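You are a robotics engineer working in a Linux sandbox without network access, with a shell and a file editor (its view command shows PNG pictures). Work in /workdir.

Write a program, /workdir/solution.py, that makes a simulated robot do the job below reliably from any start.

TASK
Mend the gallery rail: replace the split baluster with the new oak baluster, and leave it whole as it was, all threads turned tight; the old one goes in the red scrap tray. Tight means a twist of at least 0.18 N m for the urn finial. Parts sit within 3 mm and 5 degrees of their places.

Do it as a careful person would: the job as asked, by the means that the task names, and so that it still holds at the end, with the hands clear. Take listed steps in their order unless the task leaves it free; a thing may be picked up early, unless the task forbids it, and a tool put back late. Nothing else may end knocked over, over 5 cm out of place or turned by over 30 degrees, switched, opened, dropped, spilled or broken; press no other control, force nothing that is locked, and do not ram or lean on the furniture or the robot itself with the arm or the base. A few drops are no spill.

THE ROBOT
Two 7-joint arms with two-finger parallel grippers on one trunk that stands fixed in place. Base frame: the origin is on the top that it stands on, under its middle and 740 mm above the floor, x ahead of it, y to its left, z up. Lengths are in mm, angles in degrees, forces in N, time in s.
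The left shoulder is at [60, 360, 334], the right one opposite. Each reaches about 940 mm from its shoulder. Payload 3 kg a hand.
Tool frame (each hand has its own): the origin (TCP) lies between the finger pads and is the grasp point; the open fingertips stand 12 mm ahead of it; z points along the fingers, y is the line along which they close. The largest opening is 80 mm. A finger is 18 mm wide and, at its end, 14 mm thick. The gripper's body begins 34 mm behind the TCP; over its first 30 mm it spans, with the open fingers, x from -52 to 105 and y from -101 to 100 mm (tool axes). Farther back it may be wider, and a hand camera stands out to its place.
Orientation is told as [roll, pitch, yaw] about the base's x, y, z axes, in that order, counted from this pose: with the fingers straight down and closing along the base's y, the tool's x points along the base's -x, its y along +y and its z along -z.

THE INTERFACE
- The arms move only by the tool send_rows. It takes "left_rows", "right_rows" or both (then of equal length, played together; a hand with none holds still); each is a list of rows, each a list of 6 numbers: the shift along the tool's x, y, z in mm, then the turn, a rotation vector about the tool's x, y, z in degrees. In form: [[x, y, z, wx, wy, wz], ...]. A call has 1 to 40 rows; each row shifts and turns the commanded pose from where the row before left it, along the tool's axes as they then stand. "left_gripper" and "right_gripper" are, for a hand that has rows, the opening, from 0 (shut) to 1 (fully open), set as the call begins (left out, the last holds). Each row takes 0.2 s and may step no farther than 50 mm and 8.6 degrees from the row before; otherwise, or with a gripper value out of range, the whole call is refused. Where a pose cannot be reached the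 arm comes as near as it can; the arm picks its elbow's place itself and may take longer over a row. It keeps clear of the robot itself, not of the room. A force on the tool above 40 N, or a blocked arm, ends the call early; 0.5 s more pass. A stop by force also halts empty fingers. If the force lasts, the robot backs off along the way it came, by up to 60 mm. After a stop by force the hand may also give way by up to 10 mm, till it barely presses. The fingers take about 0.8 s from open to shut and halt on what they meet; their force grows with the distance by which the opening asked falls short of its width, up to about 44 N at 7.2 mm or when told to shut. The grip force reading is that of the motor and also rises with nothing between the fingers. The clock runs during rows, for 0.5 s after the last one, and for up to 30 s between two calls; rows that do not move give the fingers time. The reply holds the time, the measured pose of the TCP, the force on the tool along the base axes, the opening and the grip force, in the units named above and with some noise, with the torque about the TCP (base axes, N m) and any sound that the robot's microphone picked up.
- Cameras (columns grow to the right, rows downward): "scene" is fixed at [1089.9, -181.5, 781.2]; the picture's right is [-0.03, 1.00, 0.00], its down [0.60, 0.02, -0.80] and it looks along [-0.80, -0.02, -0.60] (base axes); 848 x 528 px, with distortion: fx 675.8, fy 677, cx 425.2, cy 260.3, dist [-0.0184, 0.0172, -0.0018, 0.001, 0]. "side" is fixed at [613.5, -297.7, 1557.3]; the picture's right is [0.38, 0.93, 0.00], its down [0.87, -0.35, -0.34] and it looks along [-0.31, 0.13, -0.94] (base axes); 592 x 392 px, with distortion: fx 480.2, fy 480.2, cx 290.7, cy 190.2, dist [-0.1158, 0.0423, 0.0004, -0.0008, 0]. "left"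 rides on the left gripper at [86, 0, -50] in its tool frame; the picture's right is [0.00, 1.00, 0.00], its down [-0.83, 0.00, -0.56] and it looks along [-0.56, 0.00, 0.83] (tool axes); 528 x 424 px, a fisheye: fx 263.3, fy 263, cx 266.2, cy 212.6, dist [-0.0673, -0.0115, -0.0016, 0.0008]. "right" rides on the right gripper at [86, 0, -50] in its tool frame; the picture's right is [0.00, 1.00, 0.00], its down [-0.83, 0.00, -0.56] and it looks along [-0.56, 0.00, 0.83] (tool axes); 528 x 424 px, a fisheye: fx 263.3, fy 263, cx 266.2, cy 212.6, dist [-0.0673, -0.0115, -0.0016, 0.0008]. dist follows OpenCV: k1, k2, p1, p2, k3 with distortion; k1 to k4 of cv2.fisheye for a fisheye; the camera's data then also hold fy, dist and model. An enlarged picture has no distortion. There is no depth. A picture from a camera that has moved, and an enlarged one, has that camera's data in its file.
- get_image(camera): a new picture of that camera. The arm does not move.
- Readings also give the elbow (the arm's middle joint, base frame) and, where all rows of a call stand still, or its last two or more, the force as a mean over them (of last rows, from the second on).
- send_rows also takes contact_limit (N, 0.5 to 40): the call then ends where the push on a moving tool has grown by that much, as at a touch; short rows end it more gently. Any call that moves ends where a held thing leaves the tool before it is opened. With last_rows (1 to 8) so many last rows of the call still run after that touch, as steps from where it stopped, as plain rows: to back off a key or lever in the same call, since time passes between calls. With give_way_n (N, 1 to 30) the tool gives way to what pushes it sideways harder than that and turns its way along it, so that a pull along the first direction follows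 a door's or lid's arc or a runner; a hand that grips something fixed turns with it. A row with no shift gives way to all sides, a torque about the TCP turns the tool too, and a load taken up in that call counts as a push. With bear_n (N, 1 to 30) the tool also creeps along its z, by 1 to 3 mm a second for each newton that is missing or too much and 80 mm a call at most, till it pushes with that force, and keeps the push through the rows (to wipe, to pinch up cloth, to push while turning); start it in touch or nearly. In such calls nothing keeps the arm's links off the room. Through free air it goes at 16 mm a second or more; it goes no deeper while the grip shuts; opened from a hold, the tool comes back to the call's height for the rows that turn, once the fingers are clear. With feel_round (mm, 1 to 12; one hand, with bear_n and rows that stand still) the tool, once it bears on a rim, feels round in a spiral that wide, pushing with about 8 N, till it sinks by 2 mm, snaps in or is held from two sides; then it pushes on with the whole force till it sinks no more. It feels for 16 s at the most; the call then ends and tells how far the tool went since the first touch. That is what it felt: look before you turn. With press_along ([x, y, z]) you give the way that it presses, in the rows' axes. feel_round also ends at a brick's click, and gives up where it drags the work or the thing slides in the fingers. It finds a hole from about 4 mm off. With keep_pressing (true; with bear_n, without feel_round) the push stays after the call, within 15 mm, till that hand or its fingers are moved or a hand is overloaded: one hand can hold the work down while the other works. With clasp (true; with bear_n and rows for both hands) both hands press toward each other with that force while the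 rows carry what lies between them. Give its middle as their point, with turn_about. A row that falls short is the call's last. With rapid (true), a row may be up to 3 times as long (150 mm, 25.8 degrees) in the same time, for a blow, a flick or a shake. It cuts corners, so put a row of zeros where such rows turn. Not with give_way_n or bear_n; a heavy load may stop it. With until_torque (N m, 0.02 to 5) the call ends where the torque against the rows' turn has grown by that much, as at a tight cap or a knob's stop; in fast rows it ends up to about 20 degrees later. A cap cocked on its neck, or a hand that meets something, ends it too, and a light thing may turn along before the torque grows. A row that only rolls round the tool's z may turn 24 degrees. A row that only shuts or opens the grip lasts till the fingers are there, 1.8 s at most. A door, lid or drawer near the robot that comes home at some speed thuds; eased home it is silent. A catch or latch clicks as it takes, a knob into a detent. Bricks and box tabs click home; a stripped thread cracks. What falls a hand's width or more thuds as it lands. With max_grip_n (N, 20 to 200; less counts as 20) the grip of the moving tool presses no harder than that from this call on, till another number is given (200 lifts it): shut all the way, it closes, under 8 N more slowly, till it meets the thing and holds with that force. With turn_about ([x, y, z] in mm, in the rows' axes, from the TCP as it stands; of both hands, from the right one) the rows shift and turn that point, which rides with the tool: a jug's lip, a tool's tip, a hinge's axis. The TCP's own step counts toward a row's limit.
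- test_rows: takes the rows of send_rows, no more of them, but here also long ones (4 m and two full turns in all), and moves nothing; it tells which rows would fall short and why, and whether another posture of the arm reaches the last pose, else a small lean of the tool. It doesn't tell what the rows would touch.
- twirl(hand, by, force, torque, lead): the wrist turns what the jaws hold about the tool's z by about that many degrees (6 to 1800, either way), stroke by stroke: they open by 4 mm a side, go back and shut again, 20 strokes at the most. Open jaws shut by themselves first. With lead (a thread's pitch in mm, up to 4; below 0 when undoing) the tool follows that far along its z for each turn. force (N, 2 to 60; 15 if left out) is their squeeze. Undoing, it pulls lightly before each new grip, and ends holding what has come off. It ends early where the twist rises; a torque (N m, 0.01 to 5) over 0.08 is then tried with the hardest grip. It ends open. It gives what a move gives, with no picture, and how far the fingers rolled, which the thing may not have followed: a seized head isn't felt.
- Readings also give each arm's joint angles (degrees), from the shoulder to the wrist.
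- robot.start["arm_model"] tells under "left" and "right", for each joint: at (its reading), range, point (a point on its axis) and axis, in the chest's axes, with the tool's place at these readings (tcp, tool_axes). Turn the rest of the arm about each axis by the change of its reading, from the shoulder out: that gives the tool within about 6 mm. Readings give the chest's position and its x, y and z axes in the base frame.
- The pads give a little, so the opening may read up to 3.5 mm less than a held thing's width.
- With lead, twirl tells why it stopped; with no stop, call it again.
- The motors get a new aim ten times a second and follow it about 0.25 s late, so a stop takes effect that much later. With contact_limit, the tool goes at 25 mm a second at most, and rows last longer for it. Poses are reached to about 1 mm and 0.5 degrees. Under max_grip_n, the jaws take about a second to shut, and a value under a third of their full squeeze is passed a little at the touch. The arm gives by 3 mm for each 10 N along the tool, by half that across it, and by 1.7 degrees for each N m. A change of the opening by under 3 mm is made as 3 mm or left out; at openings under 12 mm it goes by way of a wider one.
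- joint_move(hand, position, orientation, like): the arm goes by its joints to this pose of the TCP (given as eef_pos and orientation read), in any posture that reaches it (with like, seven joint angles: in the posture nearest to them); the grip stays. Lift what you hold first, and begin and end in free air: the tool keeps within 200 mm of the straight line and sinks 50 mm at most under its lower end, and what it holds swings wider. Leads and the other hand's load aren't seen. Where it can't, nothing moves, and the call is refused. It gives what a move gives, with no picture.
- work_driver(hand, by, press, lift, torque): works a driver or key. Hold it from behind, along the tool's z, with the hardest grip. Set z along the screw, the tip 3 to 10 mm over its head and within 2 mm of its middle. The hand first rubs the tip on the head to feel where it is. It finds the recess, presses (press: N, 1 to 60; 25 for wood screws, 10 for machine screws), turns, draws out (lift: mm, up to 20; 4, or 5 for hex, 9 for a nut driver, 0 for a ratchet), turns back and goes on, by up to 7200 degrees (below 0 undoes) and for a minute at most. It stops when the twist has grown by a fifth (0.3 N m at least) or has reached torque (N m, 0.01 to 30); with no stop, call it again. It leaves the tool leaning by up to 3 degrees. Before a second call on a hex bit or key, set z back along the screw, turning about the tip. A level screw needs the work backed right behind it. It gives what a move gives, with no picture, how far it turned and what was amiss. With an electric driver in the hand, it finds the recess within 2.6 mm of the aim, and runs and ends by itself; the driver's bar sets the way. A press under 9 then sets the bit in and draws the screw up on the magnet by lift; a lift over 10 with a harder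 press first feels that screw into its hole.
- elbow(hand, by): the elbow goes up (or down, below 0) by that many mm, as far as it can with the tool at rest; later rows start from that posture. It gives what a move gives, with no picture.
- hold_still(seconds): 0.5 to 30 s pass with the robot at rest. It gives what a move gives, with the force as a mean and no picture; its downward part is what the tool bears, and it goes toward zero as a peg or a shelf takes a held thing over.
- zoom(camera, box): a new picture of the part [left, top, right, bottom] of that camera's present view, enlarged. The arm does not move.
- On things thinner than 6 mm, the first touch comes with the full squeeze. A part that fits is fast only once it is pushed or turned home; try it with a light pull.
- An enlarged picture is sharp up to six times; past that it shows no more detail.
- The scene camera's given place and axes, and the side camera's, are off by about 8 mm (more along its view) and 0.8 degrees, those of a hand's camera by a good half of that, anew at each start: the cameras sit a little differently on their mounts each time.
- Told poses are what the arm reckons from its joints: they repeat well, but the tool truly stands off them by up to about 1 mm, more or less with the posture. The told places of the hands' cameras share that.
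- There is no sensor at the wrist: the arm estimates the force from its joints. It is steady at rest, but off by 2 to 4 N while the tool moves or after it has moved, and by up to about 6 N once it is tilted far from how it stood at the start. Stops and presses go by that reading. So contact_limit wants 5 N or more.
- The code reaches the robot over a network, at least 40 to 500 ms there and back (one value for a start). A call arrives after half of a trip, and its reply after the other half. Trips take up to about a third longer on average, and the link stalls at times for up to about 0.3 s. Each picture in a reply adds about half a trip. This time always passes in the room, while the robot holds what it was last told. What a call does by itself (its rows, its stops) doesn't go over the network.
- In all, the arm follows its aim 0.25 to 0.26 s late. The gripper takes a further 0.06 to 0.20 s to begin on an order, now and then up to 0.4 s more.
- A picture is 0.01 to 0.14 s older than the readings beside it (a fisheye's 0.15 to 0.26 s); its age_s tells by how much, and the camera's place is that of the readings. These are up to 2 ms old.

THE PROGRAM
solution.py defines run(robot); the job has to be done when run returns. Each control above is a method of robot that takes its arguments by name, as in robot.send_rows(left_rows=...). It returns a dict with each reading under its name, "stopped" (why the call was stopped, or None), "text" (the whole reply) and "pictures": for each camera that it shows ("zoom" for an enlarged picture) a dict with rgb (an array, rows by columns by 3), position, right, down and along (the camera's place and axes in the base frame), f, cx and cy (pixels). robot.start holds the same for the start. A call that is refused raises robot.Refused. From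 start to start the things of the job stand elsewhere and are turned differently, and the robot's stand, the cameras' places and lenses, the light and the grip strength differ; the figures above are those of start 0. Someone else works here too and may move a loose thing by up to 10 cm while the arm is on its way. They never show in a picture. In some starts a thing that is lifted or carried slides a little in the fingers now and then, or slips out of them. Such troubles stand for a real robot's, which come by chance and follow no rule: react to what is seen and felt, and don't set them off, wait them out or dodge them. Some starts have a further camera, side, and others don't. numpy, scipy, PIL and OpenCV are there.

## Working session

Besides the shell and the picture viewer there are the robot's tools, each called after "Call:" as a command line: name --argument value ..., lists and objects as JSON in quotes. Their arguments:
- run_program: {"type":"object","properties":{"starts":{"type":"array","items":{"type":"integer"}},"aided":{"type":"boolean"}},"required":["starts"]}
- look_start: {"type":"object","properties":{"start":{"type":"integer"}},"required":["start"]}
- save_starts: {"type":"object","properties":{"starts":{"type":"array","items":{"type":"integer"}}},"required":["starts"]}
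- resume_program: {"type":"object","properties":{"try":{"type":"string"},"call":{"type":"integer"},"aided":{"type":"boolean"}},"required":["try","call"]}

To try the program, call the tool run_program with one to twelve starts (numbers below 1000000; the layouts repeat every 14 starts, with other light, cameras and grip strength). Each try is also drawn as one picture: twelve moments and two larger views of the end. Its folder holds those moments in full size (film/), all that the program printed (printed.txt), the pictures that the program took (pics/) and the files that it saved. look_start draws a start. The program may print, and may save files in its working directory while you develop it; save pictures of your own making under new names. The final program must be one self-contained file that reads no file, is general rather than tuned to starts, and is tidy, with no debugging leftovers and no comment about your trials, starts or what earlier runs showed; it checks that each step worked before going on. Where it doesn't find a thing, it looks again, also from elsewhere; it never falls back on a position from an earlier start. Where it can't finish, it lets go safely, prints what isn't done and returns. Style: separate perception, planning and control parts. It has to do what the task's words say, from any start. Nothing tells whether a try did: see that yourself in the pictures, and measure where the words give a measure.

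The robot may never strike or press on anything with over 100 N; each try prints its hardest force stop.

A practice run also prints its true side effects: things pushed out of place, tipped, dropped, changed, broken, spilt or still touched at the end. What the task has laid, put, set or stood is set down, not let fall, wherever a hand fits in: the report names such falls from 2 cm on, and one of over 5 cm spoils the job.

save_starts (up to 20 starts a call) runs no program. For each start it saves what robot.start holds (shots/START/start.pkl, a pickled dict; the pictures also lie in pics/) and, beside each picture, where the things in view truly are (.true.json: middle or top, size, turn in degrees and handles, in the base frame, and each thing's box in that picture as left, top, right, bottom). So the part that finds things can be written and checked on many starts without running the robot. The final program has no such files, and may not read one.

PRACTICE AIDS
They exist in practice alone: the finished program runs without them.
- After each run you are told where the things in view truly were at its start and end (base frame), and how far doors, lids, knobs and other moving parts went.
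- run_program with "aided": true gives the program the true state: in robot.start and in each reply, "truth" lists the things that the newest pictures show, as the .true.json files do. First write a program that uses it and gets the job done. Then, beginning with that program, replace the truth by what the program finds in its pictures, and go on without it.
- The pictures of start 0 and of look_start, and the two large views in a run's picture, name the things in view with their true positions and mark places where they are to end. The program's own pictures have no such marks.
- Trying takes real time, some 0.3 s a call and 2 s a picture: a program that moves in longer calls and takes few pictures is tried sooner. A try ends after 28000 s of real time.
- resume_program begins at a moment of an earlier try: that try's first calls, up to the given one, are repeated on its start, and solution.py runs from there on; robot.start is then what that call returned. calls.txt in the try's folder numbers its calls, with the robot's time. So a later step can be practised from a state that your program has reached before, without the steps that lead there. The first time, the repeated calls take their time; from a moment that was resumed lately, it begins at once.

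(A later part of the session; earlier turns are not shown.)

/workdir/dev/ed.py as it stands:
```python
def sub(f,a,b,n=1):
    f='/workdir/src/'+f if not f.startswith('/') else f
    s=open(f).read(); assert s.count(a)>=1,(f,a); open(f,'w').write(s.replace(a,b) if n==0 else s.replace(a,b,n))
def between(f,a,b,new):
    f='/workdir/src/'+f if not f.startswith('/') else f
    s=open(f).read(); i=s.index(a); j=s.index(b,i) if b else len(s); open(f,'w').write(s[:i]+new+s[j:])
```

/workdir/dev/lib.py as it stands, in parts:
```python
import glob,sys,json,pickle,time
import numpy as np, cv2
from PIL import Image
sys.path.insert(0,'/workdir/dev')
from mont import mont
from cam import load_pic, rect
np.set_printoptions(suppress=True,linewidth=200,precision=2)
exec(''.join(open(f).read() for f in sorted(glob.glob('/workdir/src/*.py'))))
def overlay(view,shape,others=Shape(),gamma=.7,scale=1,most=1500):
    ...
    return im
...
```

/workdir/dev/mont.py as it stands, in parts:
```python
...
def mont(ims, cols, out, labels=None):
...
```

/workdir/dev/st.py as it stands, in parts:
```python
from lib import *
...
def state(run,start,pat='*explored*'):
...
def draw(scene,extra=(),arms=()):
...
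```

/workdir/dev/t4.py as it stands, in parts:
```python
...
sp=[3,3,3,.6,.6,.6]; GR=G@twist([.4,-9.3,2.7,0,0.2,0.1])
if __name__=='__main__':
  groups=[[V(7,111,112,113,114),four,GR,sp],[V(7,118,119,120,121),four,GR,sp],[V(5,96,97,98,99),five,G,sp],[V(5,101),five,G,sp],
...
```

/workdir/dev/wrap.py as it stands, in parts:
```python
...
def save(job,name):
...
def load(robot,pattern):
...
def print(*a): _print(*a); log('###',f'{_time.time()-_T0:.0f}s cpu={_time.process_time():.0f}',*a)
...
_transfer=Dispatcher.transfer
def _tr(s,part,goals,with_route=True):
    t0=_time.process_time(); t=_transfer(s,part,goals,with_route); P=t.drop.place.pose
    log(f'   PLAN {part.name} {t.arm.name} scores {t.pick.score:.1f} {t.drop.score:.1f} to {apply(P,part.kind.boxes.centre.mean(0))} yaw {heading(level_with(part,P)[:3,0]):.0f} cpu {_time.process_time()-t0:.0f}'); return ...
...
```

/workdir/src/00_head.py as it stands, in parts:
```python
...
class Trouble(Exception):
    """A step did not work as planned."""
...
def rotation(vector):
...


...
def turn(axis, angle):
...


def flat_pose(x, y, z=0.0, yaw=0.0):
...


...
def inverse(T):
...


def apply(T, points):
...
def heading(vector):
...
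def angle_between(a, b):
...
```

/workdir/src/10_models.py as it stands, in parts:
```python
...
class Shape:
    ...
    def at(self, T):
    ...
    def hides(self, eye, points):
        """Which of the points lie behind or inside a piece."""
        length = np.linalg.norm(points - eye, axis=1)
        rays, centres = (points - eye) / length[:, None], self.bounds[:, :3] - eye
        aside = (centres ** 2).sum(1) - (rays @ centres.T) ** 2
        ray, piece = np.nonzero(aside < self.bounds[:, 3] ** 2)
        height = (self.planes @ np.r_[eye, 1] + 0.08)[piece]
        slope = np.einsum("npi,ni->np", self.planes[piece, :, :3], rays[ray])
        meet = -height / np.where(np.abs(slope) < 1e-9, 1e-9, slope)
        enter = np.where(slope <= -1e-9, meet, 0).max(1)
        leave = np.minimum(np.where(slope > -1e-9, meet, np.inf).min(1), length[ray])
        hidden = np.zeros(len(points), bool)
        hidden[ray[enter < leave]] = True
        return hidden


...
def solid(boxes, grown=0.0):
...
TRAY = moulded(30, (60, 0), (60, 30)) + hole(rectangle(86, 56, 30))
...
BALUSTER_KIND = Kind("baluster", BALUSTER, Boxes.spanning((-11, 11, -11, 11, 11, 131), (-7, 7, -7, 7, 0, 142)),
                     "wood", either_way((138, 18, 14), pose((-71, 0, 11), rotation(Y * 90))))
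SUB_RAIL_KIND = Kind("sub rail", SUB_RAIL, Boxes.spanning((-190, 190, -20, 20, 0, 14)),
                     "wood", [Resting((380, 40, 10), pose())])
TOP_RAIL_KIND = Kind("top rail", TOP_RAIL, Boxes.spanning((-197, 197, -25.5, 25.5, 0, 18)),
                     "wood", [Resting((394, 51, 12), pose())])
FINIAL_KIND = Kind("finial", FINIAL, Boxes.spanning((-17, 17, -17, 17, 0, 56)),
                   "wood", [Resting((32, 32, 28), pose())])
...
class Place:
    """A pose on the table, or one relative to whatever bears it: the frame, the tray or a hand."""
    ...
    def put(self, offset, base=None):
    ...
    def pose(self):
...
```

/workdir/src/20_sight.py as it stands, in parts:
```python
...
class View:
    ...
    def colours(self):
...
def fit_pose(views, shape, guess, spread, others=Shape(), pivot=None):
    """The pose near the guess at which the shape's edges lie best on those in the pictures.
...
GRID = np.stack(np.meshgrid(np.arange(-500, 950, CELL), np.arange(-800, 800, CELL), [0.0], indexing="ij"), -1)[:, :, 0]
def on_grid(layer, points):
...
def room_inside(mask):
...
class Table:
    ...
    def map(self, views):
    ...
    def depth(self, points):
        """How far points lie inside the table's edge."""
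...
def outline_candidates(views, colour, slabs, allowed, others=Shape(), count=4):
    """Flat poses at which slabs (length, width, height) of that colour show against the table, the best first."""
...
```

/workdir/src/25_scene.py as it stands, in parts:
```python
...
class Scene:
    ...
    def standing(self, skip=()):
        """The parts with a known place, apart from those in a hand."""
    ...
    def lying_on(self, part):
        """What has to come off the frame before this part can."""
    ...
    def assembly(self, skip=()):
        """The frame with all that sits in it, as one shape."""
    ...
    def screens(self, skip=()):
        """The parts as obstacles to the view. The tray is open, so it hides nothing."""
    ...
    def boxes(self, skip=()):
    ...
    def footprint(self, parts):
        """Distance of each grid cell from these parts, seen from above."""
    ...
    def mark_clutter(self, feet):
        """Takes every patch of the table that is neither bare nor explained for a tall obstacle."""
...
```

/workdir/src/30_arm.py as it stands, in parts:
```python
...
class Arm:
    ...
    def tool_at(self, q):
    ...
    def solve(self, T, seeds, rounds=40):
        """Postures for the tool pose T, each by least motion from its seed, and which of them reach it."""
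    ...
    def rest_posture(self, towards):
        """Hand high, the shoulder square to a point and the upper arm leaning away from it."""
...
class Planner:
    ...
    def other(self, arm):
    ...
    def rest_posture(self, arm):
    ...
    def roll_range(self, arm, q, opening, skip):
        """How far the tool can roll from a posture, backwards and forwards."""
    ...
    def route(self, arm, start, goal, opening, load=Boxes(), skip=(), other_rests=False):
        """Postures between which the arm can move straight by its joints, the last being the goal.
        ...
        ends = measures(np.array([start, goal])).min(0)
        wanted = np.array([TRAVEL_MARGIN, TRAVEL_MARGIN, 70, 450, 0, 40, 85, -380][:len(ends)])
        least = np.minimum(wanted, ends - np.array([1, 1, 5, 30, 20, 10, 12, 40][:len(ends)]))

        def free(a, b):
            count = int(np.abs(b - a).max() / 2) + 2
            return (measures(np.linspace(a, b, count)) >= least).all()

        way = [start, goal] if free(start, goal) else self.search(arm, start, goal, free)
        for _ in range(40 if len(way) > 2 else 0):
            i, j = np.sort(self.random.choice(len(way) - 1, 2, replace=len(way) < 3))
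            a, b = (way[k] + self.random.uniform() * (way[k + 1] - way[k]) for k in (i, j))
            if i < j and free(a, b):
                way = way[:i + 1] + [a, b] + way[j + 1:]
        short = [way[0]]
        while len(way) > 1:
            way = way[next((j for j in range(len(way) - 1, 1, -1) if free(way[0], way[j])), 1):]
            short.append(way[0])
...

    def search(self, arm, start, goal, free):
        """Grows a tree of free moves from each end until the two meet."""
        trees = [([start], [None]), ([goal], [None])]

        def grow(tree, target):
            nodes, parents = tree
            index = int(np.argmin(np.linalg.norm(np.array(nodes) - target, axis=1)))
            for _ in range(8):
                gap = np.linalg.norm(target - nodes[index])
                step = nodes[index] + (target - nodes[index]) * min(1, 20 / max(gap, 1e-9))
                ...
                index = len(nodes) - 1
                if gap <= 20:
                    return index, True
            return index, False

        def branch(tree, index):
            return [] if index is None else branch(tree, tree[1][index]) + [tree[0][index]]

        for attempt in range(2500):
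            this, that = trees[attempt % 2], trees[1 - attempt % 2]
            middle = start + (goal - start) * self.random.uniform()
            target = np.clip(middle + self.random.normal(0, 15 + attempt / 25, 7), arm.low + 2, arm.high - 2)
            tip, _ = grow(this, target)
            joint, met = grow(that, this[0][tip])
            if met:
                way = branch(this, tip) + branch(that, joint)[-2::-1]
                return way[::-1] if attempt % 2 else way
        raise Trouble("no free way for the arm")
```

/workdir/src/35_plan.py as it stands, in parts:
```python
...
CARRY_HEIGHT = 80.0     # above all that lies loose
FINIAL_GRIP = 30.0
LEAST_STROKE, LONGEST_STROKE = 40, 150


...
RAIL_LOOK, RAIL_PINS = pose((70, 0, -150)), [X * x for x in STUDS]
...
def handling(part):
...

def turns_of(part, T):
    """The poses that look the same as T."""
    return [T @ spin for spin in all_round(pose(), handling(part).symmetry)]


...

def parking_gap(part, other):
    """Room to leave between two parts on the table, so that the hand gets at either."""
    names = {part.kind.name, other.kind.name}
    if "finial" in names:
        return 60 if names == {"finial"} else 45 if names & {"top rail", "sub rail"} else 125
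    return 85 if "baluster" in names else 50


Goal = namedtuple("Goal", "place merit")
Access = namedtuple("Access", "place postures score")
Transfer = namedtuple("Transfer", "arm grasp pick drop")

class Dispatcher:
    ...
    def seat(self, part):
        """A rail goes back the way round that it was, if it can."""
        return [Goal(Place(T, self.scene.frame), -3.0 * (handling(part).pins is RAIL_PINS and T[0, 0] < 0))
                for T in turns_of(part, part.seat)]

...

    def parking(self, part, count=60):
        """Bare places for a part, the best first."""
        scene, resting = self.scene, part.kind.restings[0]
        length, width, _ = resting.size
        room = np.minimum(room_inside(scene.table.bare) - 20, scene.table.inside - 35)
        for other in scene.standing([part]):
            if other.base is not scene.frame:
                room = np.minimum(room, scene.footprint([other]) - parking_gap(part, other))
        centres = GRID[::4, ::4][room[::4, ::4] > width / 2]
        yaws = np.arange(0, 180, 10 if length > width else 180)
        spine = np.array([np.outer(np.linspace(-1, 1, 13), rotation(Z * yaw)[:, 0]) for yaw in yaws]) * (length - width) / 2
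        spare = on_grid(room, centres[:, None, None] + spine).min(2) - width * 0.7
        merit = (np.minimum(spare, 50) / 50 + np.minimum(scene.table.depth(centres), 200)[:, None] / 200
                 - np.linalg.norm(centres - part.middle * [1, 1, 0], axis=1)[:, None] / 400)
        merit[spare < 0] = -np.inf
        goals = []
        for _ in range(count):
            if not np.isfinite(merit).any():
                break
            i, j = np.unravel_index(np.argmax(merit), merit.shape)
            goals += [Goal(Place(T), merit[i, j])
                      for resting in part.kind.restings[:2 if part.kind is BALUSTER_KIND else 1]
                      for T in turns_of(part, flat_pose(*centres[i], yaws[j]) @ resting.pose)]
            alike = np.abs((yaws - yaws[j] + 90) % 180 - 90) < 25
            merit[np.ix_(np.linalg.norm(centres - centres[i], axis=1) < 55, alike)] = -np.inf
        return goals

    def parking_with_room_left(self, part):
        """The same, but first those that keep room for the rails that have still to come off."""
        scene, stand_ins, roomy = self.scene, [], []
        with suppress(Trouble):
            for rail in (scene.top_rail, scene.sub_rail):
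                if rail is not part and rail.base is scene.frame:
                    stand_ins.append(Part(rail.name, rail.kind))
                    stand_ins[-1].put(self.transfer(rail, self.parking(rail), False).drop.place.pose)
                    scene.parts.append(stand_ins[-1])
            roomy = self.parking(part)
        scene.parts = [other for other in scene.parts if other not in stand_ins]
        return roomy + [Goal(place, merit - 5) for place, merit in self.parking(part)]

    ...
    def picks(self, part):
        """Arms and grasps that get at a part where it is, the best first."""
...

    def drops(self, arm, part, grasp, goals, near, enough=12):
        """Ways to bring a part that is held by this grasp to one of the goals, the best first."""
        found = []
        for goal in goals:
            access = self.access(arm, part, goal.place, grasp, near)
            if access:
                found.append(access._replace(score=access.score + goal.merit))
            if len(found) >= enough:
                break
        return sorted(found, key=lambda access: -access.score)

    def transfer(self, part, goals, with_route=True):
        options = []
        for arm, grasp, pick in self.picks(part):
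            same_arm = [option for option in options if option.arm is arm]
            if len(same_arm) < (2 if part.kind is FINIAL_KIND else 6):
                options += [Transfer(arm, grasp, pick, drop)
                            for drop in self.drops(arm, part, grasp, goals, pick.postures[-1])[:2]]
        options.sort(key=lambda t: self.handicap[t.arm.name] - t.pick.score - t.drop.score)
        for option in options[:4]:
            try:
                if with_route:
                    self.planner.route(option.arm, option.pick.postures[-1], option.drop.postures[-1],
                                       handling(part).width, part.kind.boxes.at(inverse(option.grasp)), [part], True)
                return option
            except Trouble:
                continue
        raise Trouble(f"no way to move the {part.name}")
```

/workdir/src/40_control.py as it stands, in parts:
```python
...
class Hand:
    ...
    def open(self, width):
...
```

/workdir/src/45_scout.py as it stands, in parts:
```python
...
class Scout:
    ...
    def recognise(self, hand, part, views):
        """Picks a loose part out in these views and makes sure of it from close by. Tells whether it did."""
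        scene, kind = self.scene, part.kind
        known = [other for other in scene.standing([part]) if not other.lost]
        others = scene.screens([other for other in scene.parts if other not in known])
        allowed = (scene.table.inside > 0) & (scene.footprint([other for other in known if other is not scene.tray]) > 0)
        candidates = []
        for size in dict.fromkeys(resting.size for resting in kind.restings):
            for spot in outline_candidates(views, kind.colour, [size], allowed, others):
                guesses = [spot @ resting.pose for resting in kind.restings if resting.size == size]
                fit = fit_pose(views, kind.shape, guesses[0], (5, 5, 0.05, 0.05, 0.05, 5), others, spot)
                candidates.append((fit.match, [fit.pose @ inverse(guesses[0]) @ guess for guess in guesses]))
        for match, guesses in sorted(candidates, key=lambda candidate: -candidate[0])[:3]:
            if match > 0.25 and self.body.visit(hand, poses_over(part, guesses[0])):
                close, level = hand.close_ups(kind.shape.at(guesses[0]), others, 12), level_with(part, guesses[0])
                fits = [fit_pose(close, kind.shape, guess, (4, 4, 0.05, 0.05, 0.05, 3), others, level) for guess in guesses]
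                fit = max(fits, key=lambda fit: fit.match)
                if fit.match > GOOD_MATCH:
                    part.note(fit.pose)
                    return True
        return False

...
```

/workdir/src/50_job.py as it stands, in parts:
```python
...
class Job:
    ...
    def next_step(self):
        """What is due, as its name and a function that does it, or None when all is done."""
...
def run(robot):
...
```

```bash
cd /workdir && for s in 3 9 13; do tail -3 runs/021_start$s/printed.txt | cut -c1-200; tail -1 runs/021_start$s/log.txt | cut -c1-120; done; dmesg 2>/dev/null | tail -3; cat /sys/fs/cgroup/memory.events 2>/dev/null; cat /sys/fs/cgroup/memory.max; cat > dev/t19.py <<'E'
from st import *
import resource,tracemalloc
job=state(21,1); sc=job.scene; print(resource.getrusage(0).ru_maxrss/1e3)
for name,f in (('map',lambda:sc.table.map(job.scout.views)),('cand',lambda:outline_candidates(job.scout.views,'red',[(180,120,20)],sc.table.inside>0,sc.screens())),
  ('fit',lambda:fit_pose(job.scout.views,TRAY,sc.tray.pose,(5,5,.05,.05,.05,5),sc.screens())),('fitf',lambda:fit_pose(job.scout.views[4:5],sc.assembly(),sc.frame.pose,(8,8,4,.6,.6,3))),
  ('plan',lambda:job.dispatcher.picks(sc.finials[0]))):
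    tracemalloc.start(); t=time.time(); f(); print(name,round(time.time()-t,1),tracemalloc.get_traced_memory()[1]/1e6); tracemalloc.stop()
print(resource.getrusage(0).ru_maxrss/1e3)
E
cd dev; python3 t19.py
```

```text
   TAPE 0.0
   TAPE 0.0
   fit31 recognise d=[-0.49  0.74 -0.04 -0.1  -0.    0.07] at=[417.12 105.88  -0.06] yaw=135.10 m=0.82 n=719 sd=[0.06 0.
115.436
map 1.7 118.663849
cand 6.9 562.905229
fit 0.4 39.771058
fitf 0.2 28.563411
plan 3.3 22.563609
702.736cat: /sys/fs/cgroup/memory.max: No such file or directory
```

```bash
cd /workdir/dev && python3 - <<'E'
from ed import *
sub('10_models.py','''        length = np.linalg.norm(points - eye, axis=1)
''','''        if len(points) > 2000:
            return np.concatenate([self.hides(eye, some) for some in np.array_split(points, len(points) // 1500 + 1)])
        length = np.linalg.norm(points - eye, axis=1)
''')
sub('45_scout.py','''        others = scene.screens([other for other in scene.parts if other not in known])
        allowed = (scene.table.inside > 0) & (scene.footprint([other for other in known if other is not scene.tray]) > 0)
''','''        known = [other for other in known if other is not scene.tray]
        others = solid(scene.boxes([other for other in scene.parts if other not in known]))
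        allowed = (scene.table.inside > 0) & (scene.footprint(known) > 0)
''')
sub('45_scout.py','''        known = [other for other in scene.standing([part]) if not other.lost]
        known = [other for other in known if other is not scene.tray]
''','''        known = [other for other in scene.standing([part, scene.tray]) if not other.lost]
''')
E
sed -i 's/sc.screens())),$/solid(sc.boxes([sc.tray])))),/' t19.py; python3 t19.py
for s in 1 4 5 6 7 8 11; do grep -E "recognise.*n=[4-7].. |TROUBLE|FOUND (new|scr)" ../runs/021_start$s/log.txt | grep -vE "m=0\.[0-2]" | sed -E 's/ sd=.*//; s/ d=.*at=/ /; s/ +/ /g; s/(\.[0-9])[0-9]+ *$/\1/' | tr '\n' '|' | cut -c1-600; echo; done
cat > t17.py <<'E'
from st import *
ims=[draw(state(21,s).scene)[::2,::2] if 0 else cv2.resize(draw(state(21,s).scene),None,fx=.55,fy=.55,interpolation=cv2.INTER_AREA) for s in (1,4,5,6,7,8,11,11)]
Image.fromarray(np.vstack([np.hstack(ims[:4]),np.hstack(ims[4:])])).save('/workdir/dev/view/a.png')
E
python3 t17.py
```

```text
115.868
map 1.8 17.795027
cand 3.4 23.989605
fit 0.5 39.769565
fitf 0.3 28.563367
plan 4.6 22.554753
190.892
 fit33 recognise [419.11 105.24 -0.05] yaw=135.01 m=0.81 n=724| fit34 recognise [ 460.1 -113.43 10.99] yaw=100.88 m=0.46 n=718| fit35 recognise [434.95 -98.7 11. ] yaw=143.94 m=0.34 n=719| fit36 recognise [ 488.02 -125.89 11. ] yaw=-22.05 m=0.33 n=755| fit37 recognise [405.99 -72.88 11. ] yaw=104.77 m=0.31 n=497| fit38 recognise [ 458.23 -113.13 10.99] yaw=-91.63 m=0.39 n=587| fit39 recognise [344.53 -28.05 10.98] yaw=-111.54 m=0.68 n=584|FOUND new baluster [401.36 -70.6 10.99] -36.8|FOUND scrap tray [419.09 105.23 14.95] 135.0|

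 fit31 recognise [417.37 106.12 -0.07] yaw=134.83 m=0.80 n=721| fit34 recognise [ 444.26 -183.53 11. ] yaw=-41.18 m=0.32 n=798| fit36 recognise [ 420.23 -160.91 10.99] yaw=-115.61 m=0.42 n=587| fit37 recognise [341.33 -42.9 10.99] yaw=-134.72 m=0.75 n=587|FOUND new baluster [ 380.79 -101.92 10.99] -56.2|FOUND scrap tray [417.36 106.11 14.93] 134.8|

 fit31 recognise [417.39 176.08 -0.09] yaw=134.76 m=0.78 n=724| fit34 recognise [ 417.05 -127.15 11. ] yaw=-42.20 m=0.36 n=769| fit36 recognise [401.64 -98.93 10.98] yaw=-138.42 m=0.39 n=589| fit37 recognise [364.69 38.17 10.97] yaw=-157.44 m=0.72 n=588|FOUND new baluster [383.15 -30.39 10.97] -74.9|FOUND scrap tray [417.37 176.06 14.91] 134.7|

 fit33 recognise [417.43 176.07 -0.06] yaw=134.92 m=0.80 n=719| fit34 recognise [476.68 -28.86 10.99] yaw=119.05 m=0.52 n=692| fit35 recognise [506.69 -39.14 11. ] yaw=-37.94 m=0.35 n=685| fit36 recognise [452.33 -13.92 11. ] yaw=113.94 m=0.35 n=666| fit38 recognise [475.24 -28.12 10.99] yaw=-99.59 m=0.43 n=588| fit39 recognise [361.93 57.47 10.98] yaw=-121.25 m=0.73 n=588|FOUND new baluster [418.58 14.66 10.98] -37.0|FOUND scrap tray [417.42 176.05 14.94] 134.9|

 fit33 recognise [560.19 246.95 -0.04] yaw=134.92 m=0.83 n=720| fit38 recognise [512.29 -3.91 10.99] yaw=-59.99 m=0.43 n=587| fit39 recognise [392.35 72.15 10.98] yaw=-87.13 m=0.74 n=586|FOUND new baluster [452.3 34.11 10.98] -32.3|FOUND scrap tray [560.18 246.94 14.96] 134.9|

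 fit33 recognise [559.85 246.59 -0.08] yaw=134.89 m=0.76 n=726| fit34 recognise [562.11 37.44 10.99] yaw=88.34 m=0.49 n=715| fit36 recognise [542.54 57.55 11. ] yaw=-7.23 m=0.31 n=759| fit38 recognise [560.89 38.04 10.98] yaw=-122.72 m=0.38 n=582| fit39 recognise [474.04 150.38 10.98] yaw=-138.59 m=0.71 n=587|FOUND new baluster [517.46 94.2 10.98] -52.2|FOUND scrap tray [559.83 246.57 14.92] 134.8|

 fit31 recognise [220.48 269.93 -0.06] yaw=179.73 m=0.78 n=719| fit32 recognise [280.14 130.62 10.99] yaw=37.30 m=0.62 n=728| fit33 recognise [311.13 134.23 11. ] yaw=119.22 m=0.31 n=753| fit34 recognise [249.45 132.27 11. ] yaw=-174.40 m=0.35 n=671| fit35 recognise [210.9 124.92 11. ] yaw=142.58 m=0.36 n=442| fit36 recognise [278.66 130.97 10.96] yaw=51.89 m=0.73 n=587| fit37 recognise [420.81 155.43 10.98] yaw=169.82 m=0.41 n=584|FOUND new baluster [348.63 143.03 10.97] 9.7|FOUND scrap tray [220.48 269.91 14.94] 179.7|
```

View /workdir/dev/view/a.png

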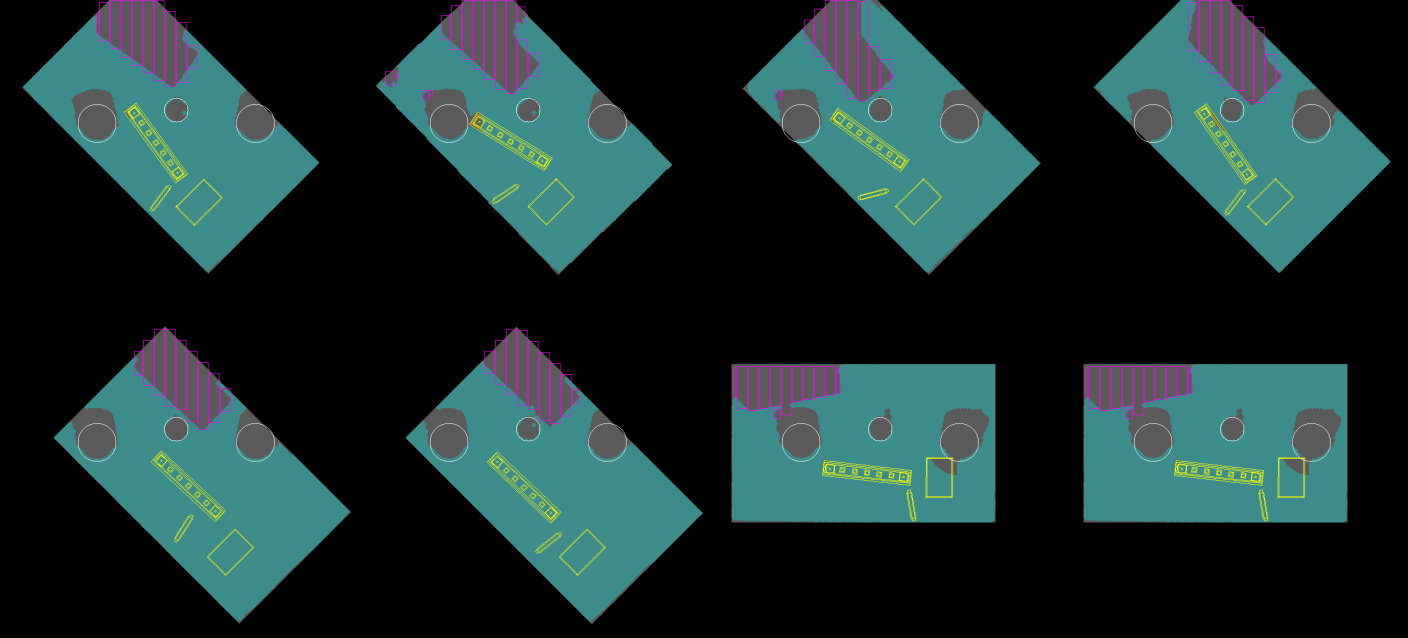

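```bash
cd /workdir/dev && cat > dry.py <<'E'
from st import *
def dry(job,tag):
    sc,d,P=job.scene,job.dispatcher,job.body.planner; extra=[]
    for a in P.arms.values(): a.q=P.rest_posture(a)
    def move(part,goals):
        t0=time.process_time()
        t=d.transfer(part,goals); arm=t.arm; o=P.other(arm); o.q=P.rest_posture(o)
        w=P.route(arm,arm.q,t.pick.postures[0],handling(part).opening)
        w2=P.route(arm,t.pick.postures[-1],t.drop.postures[-1],handling(part).width,part.kind.boxes.at(inverse(t.grasp)),[part])
        st=P.roll_range(arm,(t.pick if part.base else t.drop).postures[2],56,[part]) if part.kind is FINIAL_KIND else ''
        pl=t.drop.place
        if pl.base is sc.frame: part.put(pl.offset,sc.frame); part.tight=True
        else: part.put(pl.pose); extra.append(part.kind.boxes.at(part.pose))
        arm.q=t.drop.postures[1]
        out.append(f"{part.name[:5]}:{arm.name[0]} {t.pick.score:.1f}/{t.drop.score:.1f} w{len(w)},{len(w2)} {st} {time.process_time()-t0:.0f}s".replace('np.int64',''))
    job.move=move; job.inspected=True; out=[]; t0=time.process_time()
    while (s:=job.next_step()):
        try: s[1]()
        except Trouble as e: out.append(f'FAIL {s[0]}: {e}'); break
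    print(tag,f'cpu {time.process_time()-t0:.0f}',' | '.join(out),flush=True)
    cv2.imwrite(f'/workdir/dev/view/dry{tag}.png',draw(sc,extra)[...,::-1])
def layout(n):
    have={0:20,2:20,1:21,4:21,5:21,6:21,7:21,8:21,11:21}; have.update({int(k):int(v) for k,v in json.load(open('/workdir/dev/have.json')).items()})
    job=state(have[n],n)
    if have[n]==20:
        job.scene.table.map(job.scout.views); job.scene.mark_clutter([a.foot for a in job.body.planner.arms.values()])
    job.scout.views=[]
    return job
if __name__=='__main__':
    for n in map(int,sys.argv[1:]): dry(layout(n),n)
E
echo '{}' > have.json; (OMP_NUM_THREADS=1 timeout 550 python3 dry.py 0 2 > /tmp/d1.txt 2>&1 &) ; OMP_NUM_THREADS=1 timeout 550 python3 dry.py 4 7; sleep 5; cat /tmp/d1.txt
python3 - <<'E'
from st import *
job=state(20,2); v=job.scout.views
mont([x.rgb for x in v[2:4]]+[(x.colours['table']*255).astype('u1')[...,None].repeat(3,2) for x in v[2:4]],'/workdir/dev/view/a.png') if 0 else Image.fromarray(np.vstack([np.hstack([x.rgb for x in v[2:4]]),np.hstack([(x.colours['table']*255).astype('u1')[...,None].repeat(3,2) for x in v[2:4]])])).save('/workdir/dev/view/a.png')
E
```

```text
4 cpu 82 finia:l -0.1/-0.9 w3,4 [(-25), (15)] 9s | finia:r 2.2/-4.8 w2,1 [(-150), (150)] 16s | top r:l -0.3/-5.8 w1,2  11s | FAIL take off the sub rail: no way to move the sub rail
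7 cpu 114 finia:l 2.2/-0.2 w1,4 [(-150), (150)] 22s | finia:r 2.2/-0.2 w1,4 [(-150), (150)] 16s | top r:l -0.4/-4.8 w1,4  14s | FAIL take off the sub rail: no way to move the sub rail
```

View /workdir/dev/view/a.png

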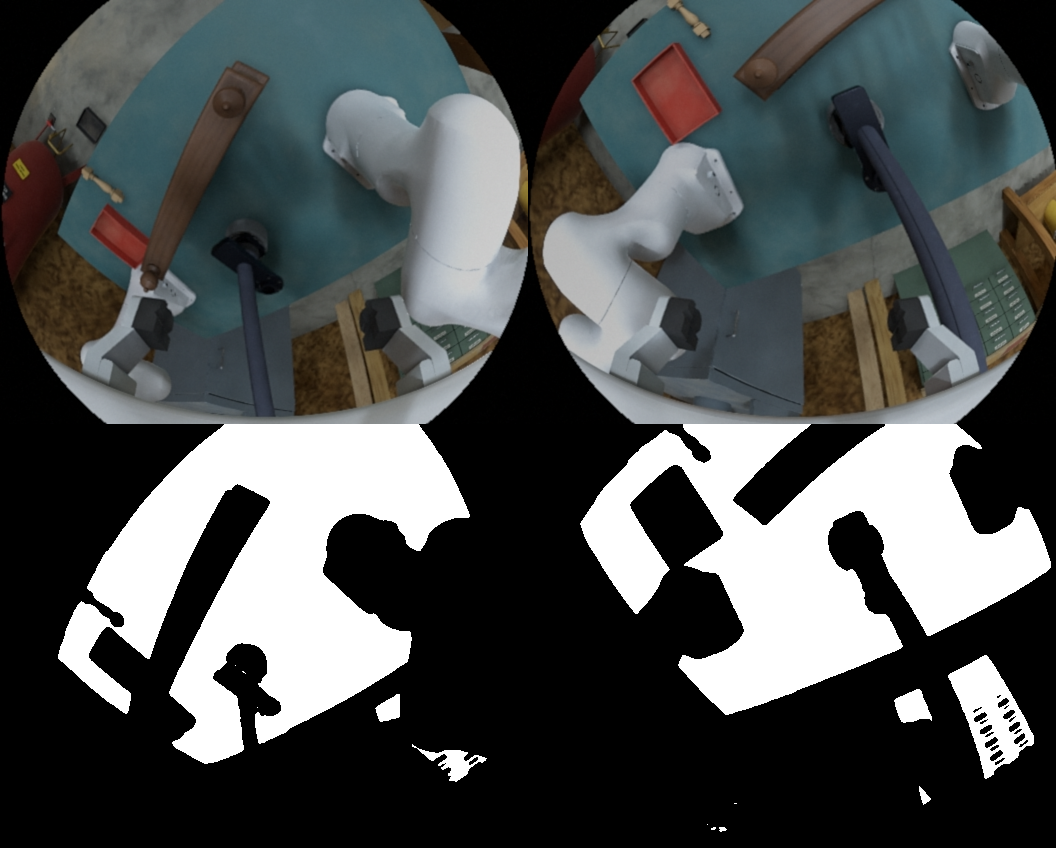

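```bash
cd /workdir/dev; sleep 20; cat /tmp/d1.txt; python3 -c "
from PIL import Image; import numpy as np
Image.fromarray(np.hstack([np.array(Image.open(f'view/dry{n}.png')) for n in (4,7)])).save('view/b.png')"
```

```text
0 cpu 226 finia:l 1.3/-0.8 w7,5 [(-40), (150)] 31s | finia:r 2.2/1.0 w2,3 [(-150), (150)] 20s | FAIL take off the top rail: no way to move the top rail
```

View /workdir/dev/view/b.png

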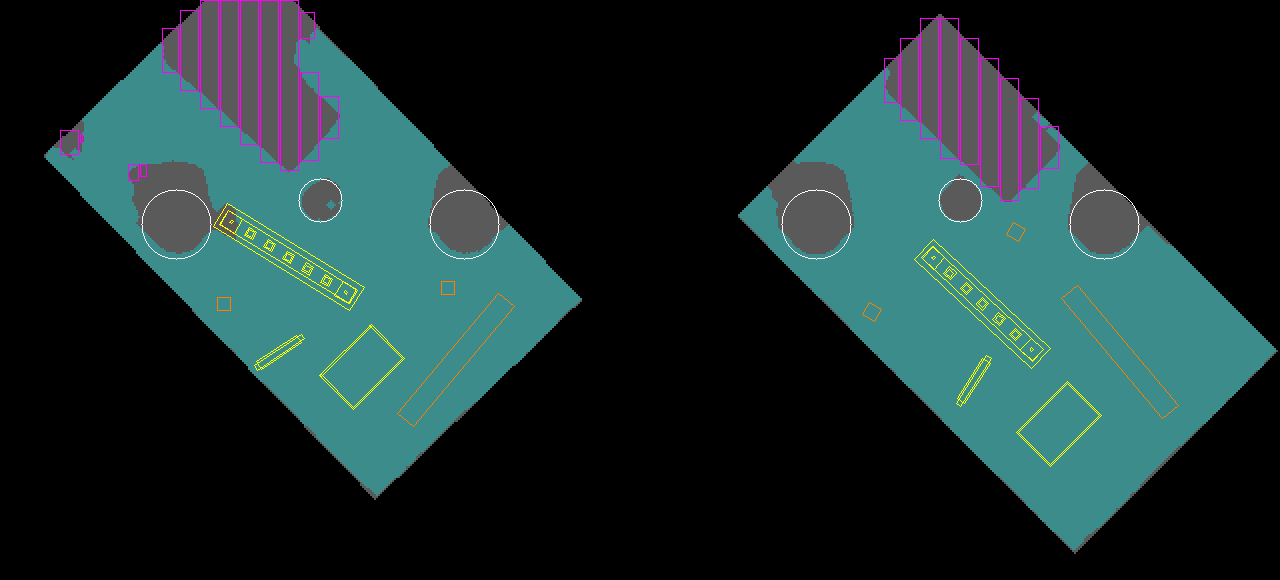

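```bash
cd /workdir/dev && cat /tmp/d1.txt; python3 - <<'E'
from ed import *
between('35_plan.py','def parking_gap','Goal = ','''def parking_gap(part, other):
    """Room to leave between two parts on the table, so that the hand gets at either."""
    kinds = (part.kind, other.kind)
    if all(kind is FINIAL_KIND for kind in kinds):
        return 60
    if any(is_rail(thing) for thing in (part, other)):
        return 60 if any(kind is BALUSTER_KIND for kind in kinds) else RAIL_GAP
    return 110 if any(kind is FINIAL_KIND for kind in kinds) else 85


''')
sub('35_plan.py','def turns_of','''def is_rail(part):
    return part.kind is TOP_RAIL_KIND or part.kind is SUB_RAIL_KIND


def turns_of''')
sub('35_plan.py','handling(part).pins is RAIL_PINS','is_rail(part)')
sub('50_job.py','handling(part).pins is RAIL_PINS','is_rail(part)')
sub('35_plan.py','FINIAL_GRIP = 30.0\n','FINIAL_GRIP = 30.0\nRAIL_GAP = 42.0\n')
between('35_plan.py','    def parking(self','    def parking_with','''    def parking(self, part):
        """Bare places for a part, the best first. For the top rail, first those with room for the sub rail beside it."""
        scene = self.scene
        room = np.minimum(room_inside(scene.table.bare) - 12, scene.table.inside - 22)
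        for other in scene.standing([part]):
            if other.base is not scene.frame:
                room = np.minimum(room, scene.footprint([other]) - parking_gap(part, other))
        length, width, _ = part.kind.restings[0].size
        spots = self.spots(room, length, width, part.middle)
        if part is scene.top_rail and scene.sub_rail.base is scene.frame:
            beside = SUB_RAIL_KIND.restings[0].size[1] + RAIL_GAP + 15
            spots = [(spot @ pose(Y * side * beside / 2), merit + 3)
                     for spot, merit in self.spots(room, length, width + beside, part.middle) for side in (-1, 1)] + spots
        return [Goal(Place(T), merit) for spot, merit in spots
                for resting in part.kind.restings[:2 if part.kind is BALUSTER_KIND else 1]
                for T in turns_of(part, spot @ resting.pose)]

    def spots(self, room, length, width, origin, count=30):
        """Different flat poses at which a rectangle has room, each with its merit, the best first."""
        centres = GRID[::2, ::2][room[::2, ::2] > width / 2]
        yaws = np.arange(0, 180, 5 if length > width else 180)
        points = np.array(list(product(np.linspace(-length, length, 13) / 2, (-width / 2, 0, width / 2), [0])))
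        spare = np.transpose([on_grid(room, centres[:, None] + apply(turn(Z, yaw), points)).min(1) for yaw in yaws])
        merit = (np.minimum(spare, 50) / 50 + np.minimum(self.scene.table.depth(centres), 200)[:, None] / 200
                 - np.linalg.norm((centres - origin)[:, :2], axis=1)[:, None] / 400)
        merit[spare < 0] = -np.inf
        found = []
        while len(found) < count and np.isfinite(merit).any():
            i, j = np.unravel_index(np.argmax(merit), merit.shape)
            found.append((flat_pose(*centres[i], yaws[j]), merit[i, j]))
            alike = np.abs((yaws - yaws[j] + 90) % 180 - 90) < 20
            merit[np.ix_(np.linalg.norm(centres - centres[i], axis=1) < 55, alike)] = -np.inf
        return found

''')
E
cat > t21.py <<'E'
from dry import *
import cProfile,pstats
job=layout(0); cProfile.run('dry(job,0)','/tmp/prof'); pstats.Stats('/tmp/prof').sort_stats('cumtime').print_stats(22)
E
(OMP_NUM_THREADS=1 timeout 550 python3 dry.py 4 7 2 > /tmp/d1.txt 2>&1 &) ; OMP_NUM_THREADS=1 timeout 550 python3 t21.py | cut -c1-420 | grep -v '^$'; cat /tmp/d1.txt
```

```text
0 cpu 226 finia:l 1.3/-0.8 w7,5 [(-40), (150)] 31s | finia:r 2.2/1.0 w2,3 [(-150), (150)] 20s | FAIL take off the top rail: no way to move the top rail
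0 cpu 294 finia:l 1.3/-0.5 w3,3 [(-55), (150)] 31s | finia:r 2.2/0.1 w2,3 [(-150), (150)] 34s | FAIL take off the top rail: no way to move the top rail
Fri Dec 25 16:22:27 2026    /tmp/prof
         68859082 function calls (68690844 primitive calls) in 319.628 seconds
   Ordered by: cumulative time
   List reduced from 284 to 22 due to restriction <22>
   ncalls  tottime  percall  cumtime  percall filename:lineno(function)
        1    0.000    0.000  319.630  319.630 {built-in method builtins.exec}
        1    0.000    0.000  319.630  319.630 <string>:1(<module>)
        1    0.000    0.000  319.630  319.630 /workdir/dev/dry.py:2(dry)
        3    0.001    0.000  319.616  106.539 <string>:1914(<lambda>)
        8    0.002    0.000  302.279   37.785 <string>:1221(transfer)
        3    0.001    0.000  239.366   79.789 /workdir/dev/dry.py:5(move)
    24886   15.715    0.001  225.165    0.009 <string>:884(gaps)
       10    0.026    0.003  181.681   18.168 <string>:965(route)
    23744    0.649    0.000  177.842    0.007 <string>:984(free)
       10    0.977    0.098  176.878   17.688 <string>:1000(search)
    22564    0.740    0.000  175.787    0.008 <string>:1004(grow)
    23754    0.965    0.000  174.921    0.007 <string>:972(measures)
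     1922    0.093    0.000  134.202    0.070 <string>:1193(access)
     1922    0.212    0.000  129.762    0.068 <string>:908(reach)
       22    0.030    0.001  119.586    5.436 <string>:1210(drops)
        3    0.014    0.005   80.248   26.749 <string>:1180(parking_with_room_left)
    49772   43.720    0.001   79.424    0.002 <string>:130(distance)
     1062    0.035    0.000   66.912    0.063 <string>:948(least_room)
    26808   47.713    0.002   60.643    0.002 <string>:136(gap)
     6145   11.119    0.002   56.312    0.009 <string>:815(solve)
     1013    0.397    0.000   53.885    0.053 <string>:935(tracks)
   119261   35.791    0.000   52.428    0.000 <string>:793(chain)
4 cpu 144 finia:l -0.1/-0.6 w3,4 [(-25), (15)] 10s | finia:r 2.2/-0.3 w3,3 [(-150), (150)] 37s | top r:r -0.9/-2.7 w3,1  16s | FAIL take off the sub rail: no way to move the sub rail
ial: no free way for the arm
```

```bash
cd /workdir/dev && pkill -f dry.py; cat /tmp/d1.txt | cut -c1-300; cat > t22.py <<'E'
from dry import *
for n in map(int,sys.argv[1:]):
    job=layout(n); sc,d,P=job.scene,job.dispatcher,job.body.planner
    for a in P.arms.values(): a.q=P.rest_posture(a)
    for f in sc.finials: sc.parts.remove(f)
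    for part in (sc.top_rail,sc.sub_rail):
        picks=d.picks(part); goals=d.parking(part); print(n,part.name,'goals',len(goals))
        for arm,g,pk in picks:
            dr=d.drops(arm,part,g,goals,pk.postures[-1])
            print('  ',arm.name,round(pk.score,1),pk.postures[-1].astype(int),len(dr))
            for x in dr[:2]: print('        ',round(x.score,1),x.postures[-1].astype(int),x.place.pose[:2,3].astype(int),int(heading(x.place.pose[:3,0])))
        sc.parts.remove(part)
E
(OMP_NUM_THREADS=1 python3 t22.py 4 7 > /tmp/d1.txt 2>&1 &) ; OMP_NUM_THREADS=1 python3 t22.py 0 2; sleep 10; cat /tmp/d1.txt
```

```text
4 cpu 144 finia:l -0.1/-0.6 w3,4 [(-25), (15)] 10s | finia:r 2.2/-0.3 w3,3 [(-150), (150)] 37s | top r:r -0.9/-2.7 w3,1  16s | FAIL take off the sub rail: no way to move the sub rail
7 cpu 174 finia:r 1.5/0.2 w1,2 [(-150), (40)] 30s | finia:l 2.1/0.2 w1,5 [(-150), (150)] 17s | top r:l -0.5/-1.2 w2,2  22s | sub r:l -0.5/0.3 w1,1  10s | split:l -1.2/-1.2 w1,4  6s | new b:r -0.5/-1.1 w1,1  2s | sub r:l -0.6/-0.4 w1,2  3s | top r:l -1.7/-0.5 w1,3  3s | finia:r -0.9/1.5 w2,2 [(-40), 
0 top rail goals 96
   left -0.5 [ 56  -8  20 144  22  42  89] 1
         -1.0 [  76   51   38   93  -49   40 -137] [-170 -320] 85
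   left -0.5 [ 88  -5  -6 139 -15  51 -58] 3
         1.6 [-49 -28  82 166  67  44  15] [324 245] -135
         -0.8 [  76   50   37   93  -49   40 -137] [-170 -320] -95
   right -1.0 [ 27 -44  42 163  36  69  10] 12
         3.0 [  53   25   17  128  -36   20 -122] [224 185] -135
         2.8 [62 44 10 87 -7 61  9] [273 269] 65
0 sub rail goals 60
   left -0.2 [ 72  -7   5 143   1  44 -72] 1
         -1.0 [  68   66   58   80  -59   65 -139] [-170 -320] -95
   left -1.2 [ 45  -8  33 143   7  44 103] 0
   right -1.6 [ 23 -62  54 167  50  69   4] 8
         0.5 [ 60  28  13 117 -11  34  36] [220 210] 45
         0.4 [ 66  34   5 106  -4  39  34] [260 250] 40
   right -2.1 [ 117  -58  -51  168  -46   66 -102] 8
         0.5 [  81   28   -6  117    5   34 -154] [220 210] 45
         0.4 [ 92  29 -17 117  15  34  19] [220 210] -135
2 top rail goals 136
   left -0.3 [ 66   0   5 132   0  60   0] 12
         2.5 [ -6 -34 127 124  43  53   1] [-218  -69] 89
         2.4 [ 80   3  57 158  14  27  40] [-218  135] 95
   left -0.4 [  73  -10   -2  150   -1   28 -179] 12
         2.5 [125   4   3 157 -45  12 -86] [-207   71] 100
         2.4 [ 136   17  -13  140  -12   12 -133] [-218  -69] 89
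   right -0.6 [116 -42 -51 157 -41  70 -10] 12
         2.6 [130   5  -1 157 -45  10 -96] [-218  -69] -90
         2.5 [ 45  -4  99 160  31  29  30] [-218 -155] 85
   right -1.3 [ 20 -48  43 168  51  55  93] 12
         2.6 [ 53 -28  95 156  61  46  10] [-218 -155] -95
         2.4 [123   6   5 157 -47  10 -95] [-218  -69] 89
2 sub rail goals 60
   left -0.2 [ 70  -6   0 141   0  44   0] 6
         -0.4 [-15 -39 128 120  46  42 -12] [-160 -160] 85
         -0.6 [-25 -44 132 108  44  47 -16] [-160 -220] 80
   left -0.3 [  72   -6    0  141    0   44 -179] 10
         -0.5 [-10 -59 109 121  70  59  43] [ -50 -180] -15
         -0.6 [-10 -44 122 120  53  46 -16] [-160 -160] -95
   right -0.9 [ 23 -43  43 164  35  54 -72] 1
         -0.6 [ -1 -50 114 122  63  52 -21] [-160  140] 95
   right -1.0 [ 18 -46  48 164  40  57 103] 2
         -0.6 [ 47 -17  94 163  48  22  11] [-160 -100] -95
         -0.7 [  0 -51 113 122  64  53 -21] [-160  140] -85
4 top rail goals 80
   left -0.3 [ 60  -5  21 138  -7  56 -35] 2
         -0.9 [ 80   3 -34 163 134 -12 110] [290 270] 19
         -1.1 [ -46    5   26  158 -143  -11  -86] [330 370] -30
   right -0.8 [ 23 -46  50 160  36  71 -16] 12
         2.4 [ 64  34   9 104   0  51  27] [224 225] 45
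         2.3 [62 40  8 94  0 56 29] [271 252] 40
   left -0.9 [ -29   42  104  147  -48   45 -190] 1
         -1.2 [ -36    4   13  159 -134  -12  -97] [330 370] 150
4 sub rail goals 60
   left -0.2 [ 75  -9   3 144   0  44 -43] 0
   left -0.6 [ -26   29  106  142  -36   52 -195] 0
   right -1.4 [  31  -53   48  167   42   62 -196] 12
         0.1 [  68   35    5  105   -4   39 -133] [240 260] 29
         -0.2 [  62   38    6  100   -6   41 -137] [300 260] 29
   right -1.5 [113 -52 -46 168 -40  60  45] 11
         -0.0 [ 83  35 -10 105   9  39  37] [240 260] 29
         -0.0 [  79   35   -5  105    5   39 -139] [240 260] -150
7 top rail goals 116
   right -0.3 [ 73   0 -10 133   3  59  14] 12
         2.7 [  70   50   -2   81   -2   37 -158] [347 348] -130
         2.6 [ 73  33  -1 106   7  51  21] [234 215] 45
   left -0.4 [ 77 -22 -16 156 -22  51 -55] 12
         3.3 [ 76 -36 -99 155 -49  42  68] [404 405] -135
         3.1 [ 24   0 -41 165 -57   6 -94] [404 405] 45
   right -0.4 [  71  -10   -7  150  -10   29 -153] 12
         2.8 [  72   50   -4   81    0   37 -160] [347 348] 50
         2.7 [  91   28  -16  123    4   18 -152] [234 215] 45
   left -0.5 [ -2 -41  55 156  53  62  60] 12
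         3.5 [-107   -9  102  157   30   33   11] [404 405] 45
         3.0 [-67   0  62 160   8  31  11] [390 386] 25
7 sub rail goals 60
   right -0.2 [ 63  -6   1 142   0  44  17] 9
         0.5 [ 72  36   1 102  -1  40  33] [250 270] 40
         0.5 [  71   44    0   87    0   47 -144] [290 310] -145
   right -0.3 [  74   -6   -9  142   -1   44 -161] 9
         0.6 [  74   45   -4   87    4   47 -146] [290 310] 35
         0.5 [  77   37   -5  102    4   41 -149] [250 270] 40
   left -0.3 [113 -42 -59 156 -43  57 -43] 5
         0.1 [  20   -4  -26  169   -7   13 -138] [380 380] 40
         0.0 [  18   -3  -31  169   -7   13 -165] [380 420] 19
   left -0.4 [  0 -44  60 156  44  58  69] 5
         0.0 [ -24   -3   22  170    6   13 -147] [380 380] -140
         -0.0 [ -42   -3   34  169    8   14 -176] [380 420] -160
```

```bash
cd /workdir/dev && python3 - <<'E'
from ed import *
sub('30_arm.py','''        way = [start, goal] if free(start, goal) else self.search(arm, start, goal, free)
''','''        way = [start, goal] if free(start, goal) else self.search(arm, start, goal, free, len(load.half) > 0)
''')
sub('30_arm.py','''    def search(self, arm, start, goal, free):
''','''    def carrying(self, arm, q, like):
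        """A posture near q that holds a load low, and tilted as in the posture like."""
        T, model = arm.tool_at([q, like])
        axes = rotation(Z * (heading(T[:3, 1]) - heading(model[:3, 1]))) @ model[:3, :3]
        return arm.solve(pose((*T[:2, 3], self.random.uniform(150, 350)), axes), q, 10)[0][0]

    def search(self, arm, start, goal, free, loaded):
''')
sub('30_arm.py','''        for attempt in range(2500):
''','''        for attempt in range(500 if loaded else 2500):
''')
sub('30_arm.py','''            tip, _ = grow(this, target)
''','''            if loaded:
                target = self.carrying(arm, target, (start, goal)[attempt % 2])
            tip, _ = grow(this, target)
''')
between('35_plan.py','    def drops(','        raise Trouble(f"no way to move','''    def drops(self, arm, part, grasp, goals, near, enough=10):
        """Ways to bring a part that is held by this grasp to one of the goals, the best first.

        A rail is awkward to swing round, so that counts against a goal.
        """
        def worth(goal):
            return goal.merit - is_rail(part) * angle_between(goal.place.pose[:3, 0], part.pose[:3, 0]) / 60

        found = []
        for goal in sorted(goals, key=worth, reverse=True):
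            access = self.access(arm, part, goal.place, grasp, near)
            if access:
                found.append(access._replace(score=access.score + worth(goal)))
            if len(found) == enough:
                break
        return sorted(found, key=lambda access: -access.score)

    def transfer(self, part, goals):
        """The best way to take a part up and to bring it to one of the goals."""
        options = []
        for arm, grasp, pick in self.picks(part):
            same_arm = [option for option in options if option.arm is arm]
            if len(same_arm) < (3 if part.kind is FINIAL_KIND else 9):
                options += [Transfer(arm, grasp, pick, drop)
                            for drop in self.drops(arm, part, grasp, goals, pick.postures[-1])[:3]]
        options.sort(key=lambda t: self.handicap[t.arm.name] - t.pick.score - t.drop.score)
        for option in options[:10]:
            with suppress(Trouble):
                self.planner.route(option.arm, option.pick.postures[-1], option.drop.postures[-1],
                                   handling(part).width, part.kind.boxes.at(inverse(option.grasp)), [part], True)
                return option
''')
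sub('35_plan.py','''self.transfer(rail, self.parking(rail), False).drop.place.pose)''','''self.transfer(rail, self.parking(rail)).drop.place.pose)''')
sub('35_plan.py','''option.grasp)), [part], True)''','''option.grasp)),
                                   [part] + self.scene.lying_on(part), True)''')
sub('/workdir/dev/wrap.py','def _tr(s,part,goals,with_route=True):','def _tr(s,part,goals):')
sub('/workdir/dev/wrap.py','_transfer(s,part,goals,with_route)','_transfer(s,part,goals)')
sub('45_scout.py','''                fit = fit_pose(views, kind.shape, guesses[0], (5, 5, 0.05, 0.05, 0.05, 5), others, spot)
                candidates.append((fit.match, [fit.pose @ inverse(guesses[0]) @ guess for guess in guesses]))
''','''                fits = [fit_pose(views, kind.shape, guess, (5, 5, 0.05, 0.05, 0.05, 5), others, spot) for guess in guesses]
                candidates.append((max(fit.match for fit in fits), [fit.pose for fit in fits]))
''')
E
sed -i 's/flush=True)/flush=True) if not out.append(0) else 0/; s/flush=True) if not out.append(0) else 0/flush=True)/' dry.py
(OMP_NUM_THREADS=1 timeout 570 python3 dry.py 4 2 > /tmp/d1.txt 2>&1 &) ; OMP_NUM_THREADS=1 timeout 560 python3 dry.py 0 1; cat /tmp/d1.txt
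```

```text
0 cpu 74 FAIL take off the finial: no way to move the finial
1 cpu 49 FAIL take off the finial: no way to move the finial
```

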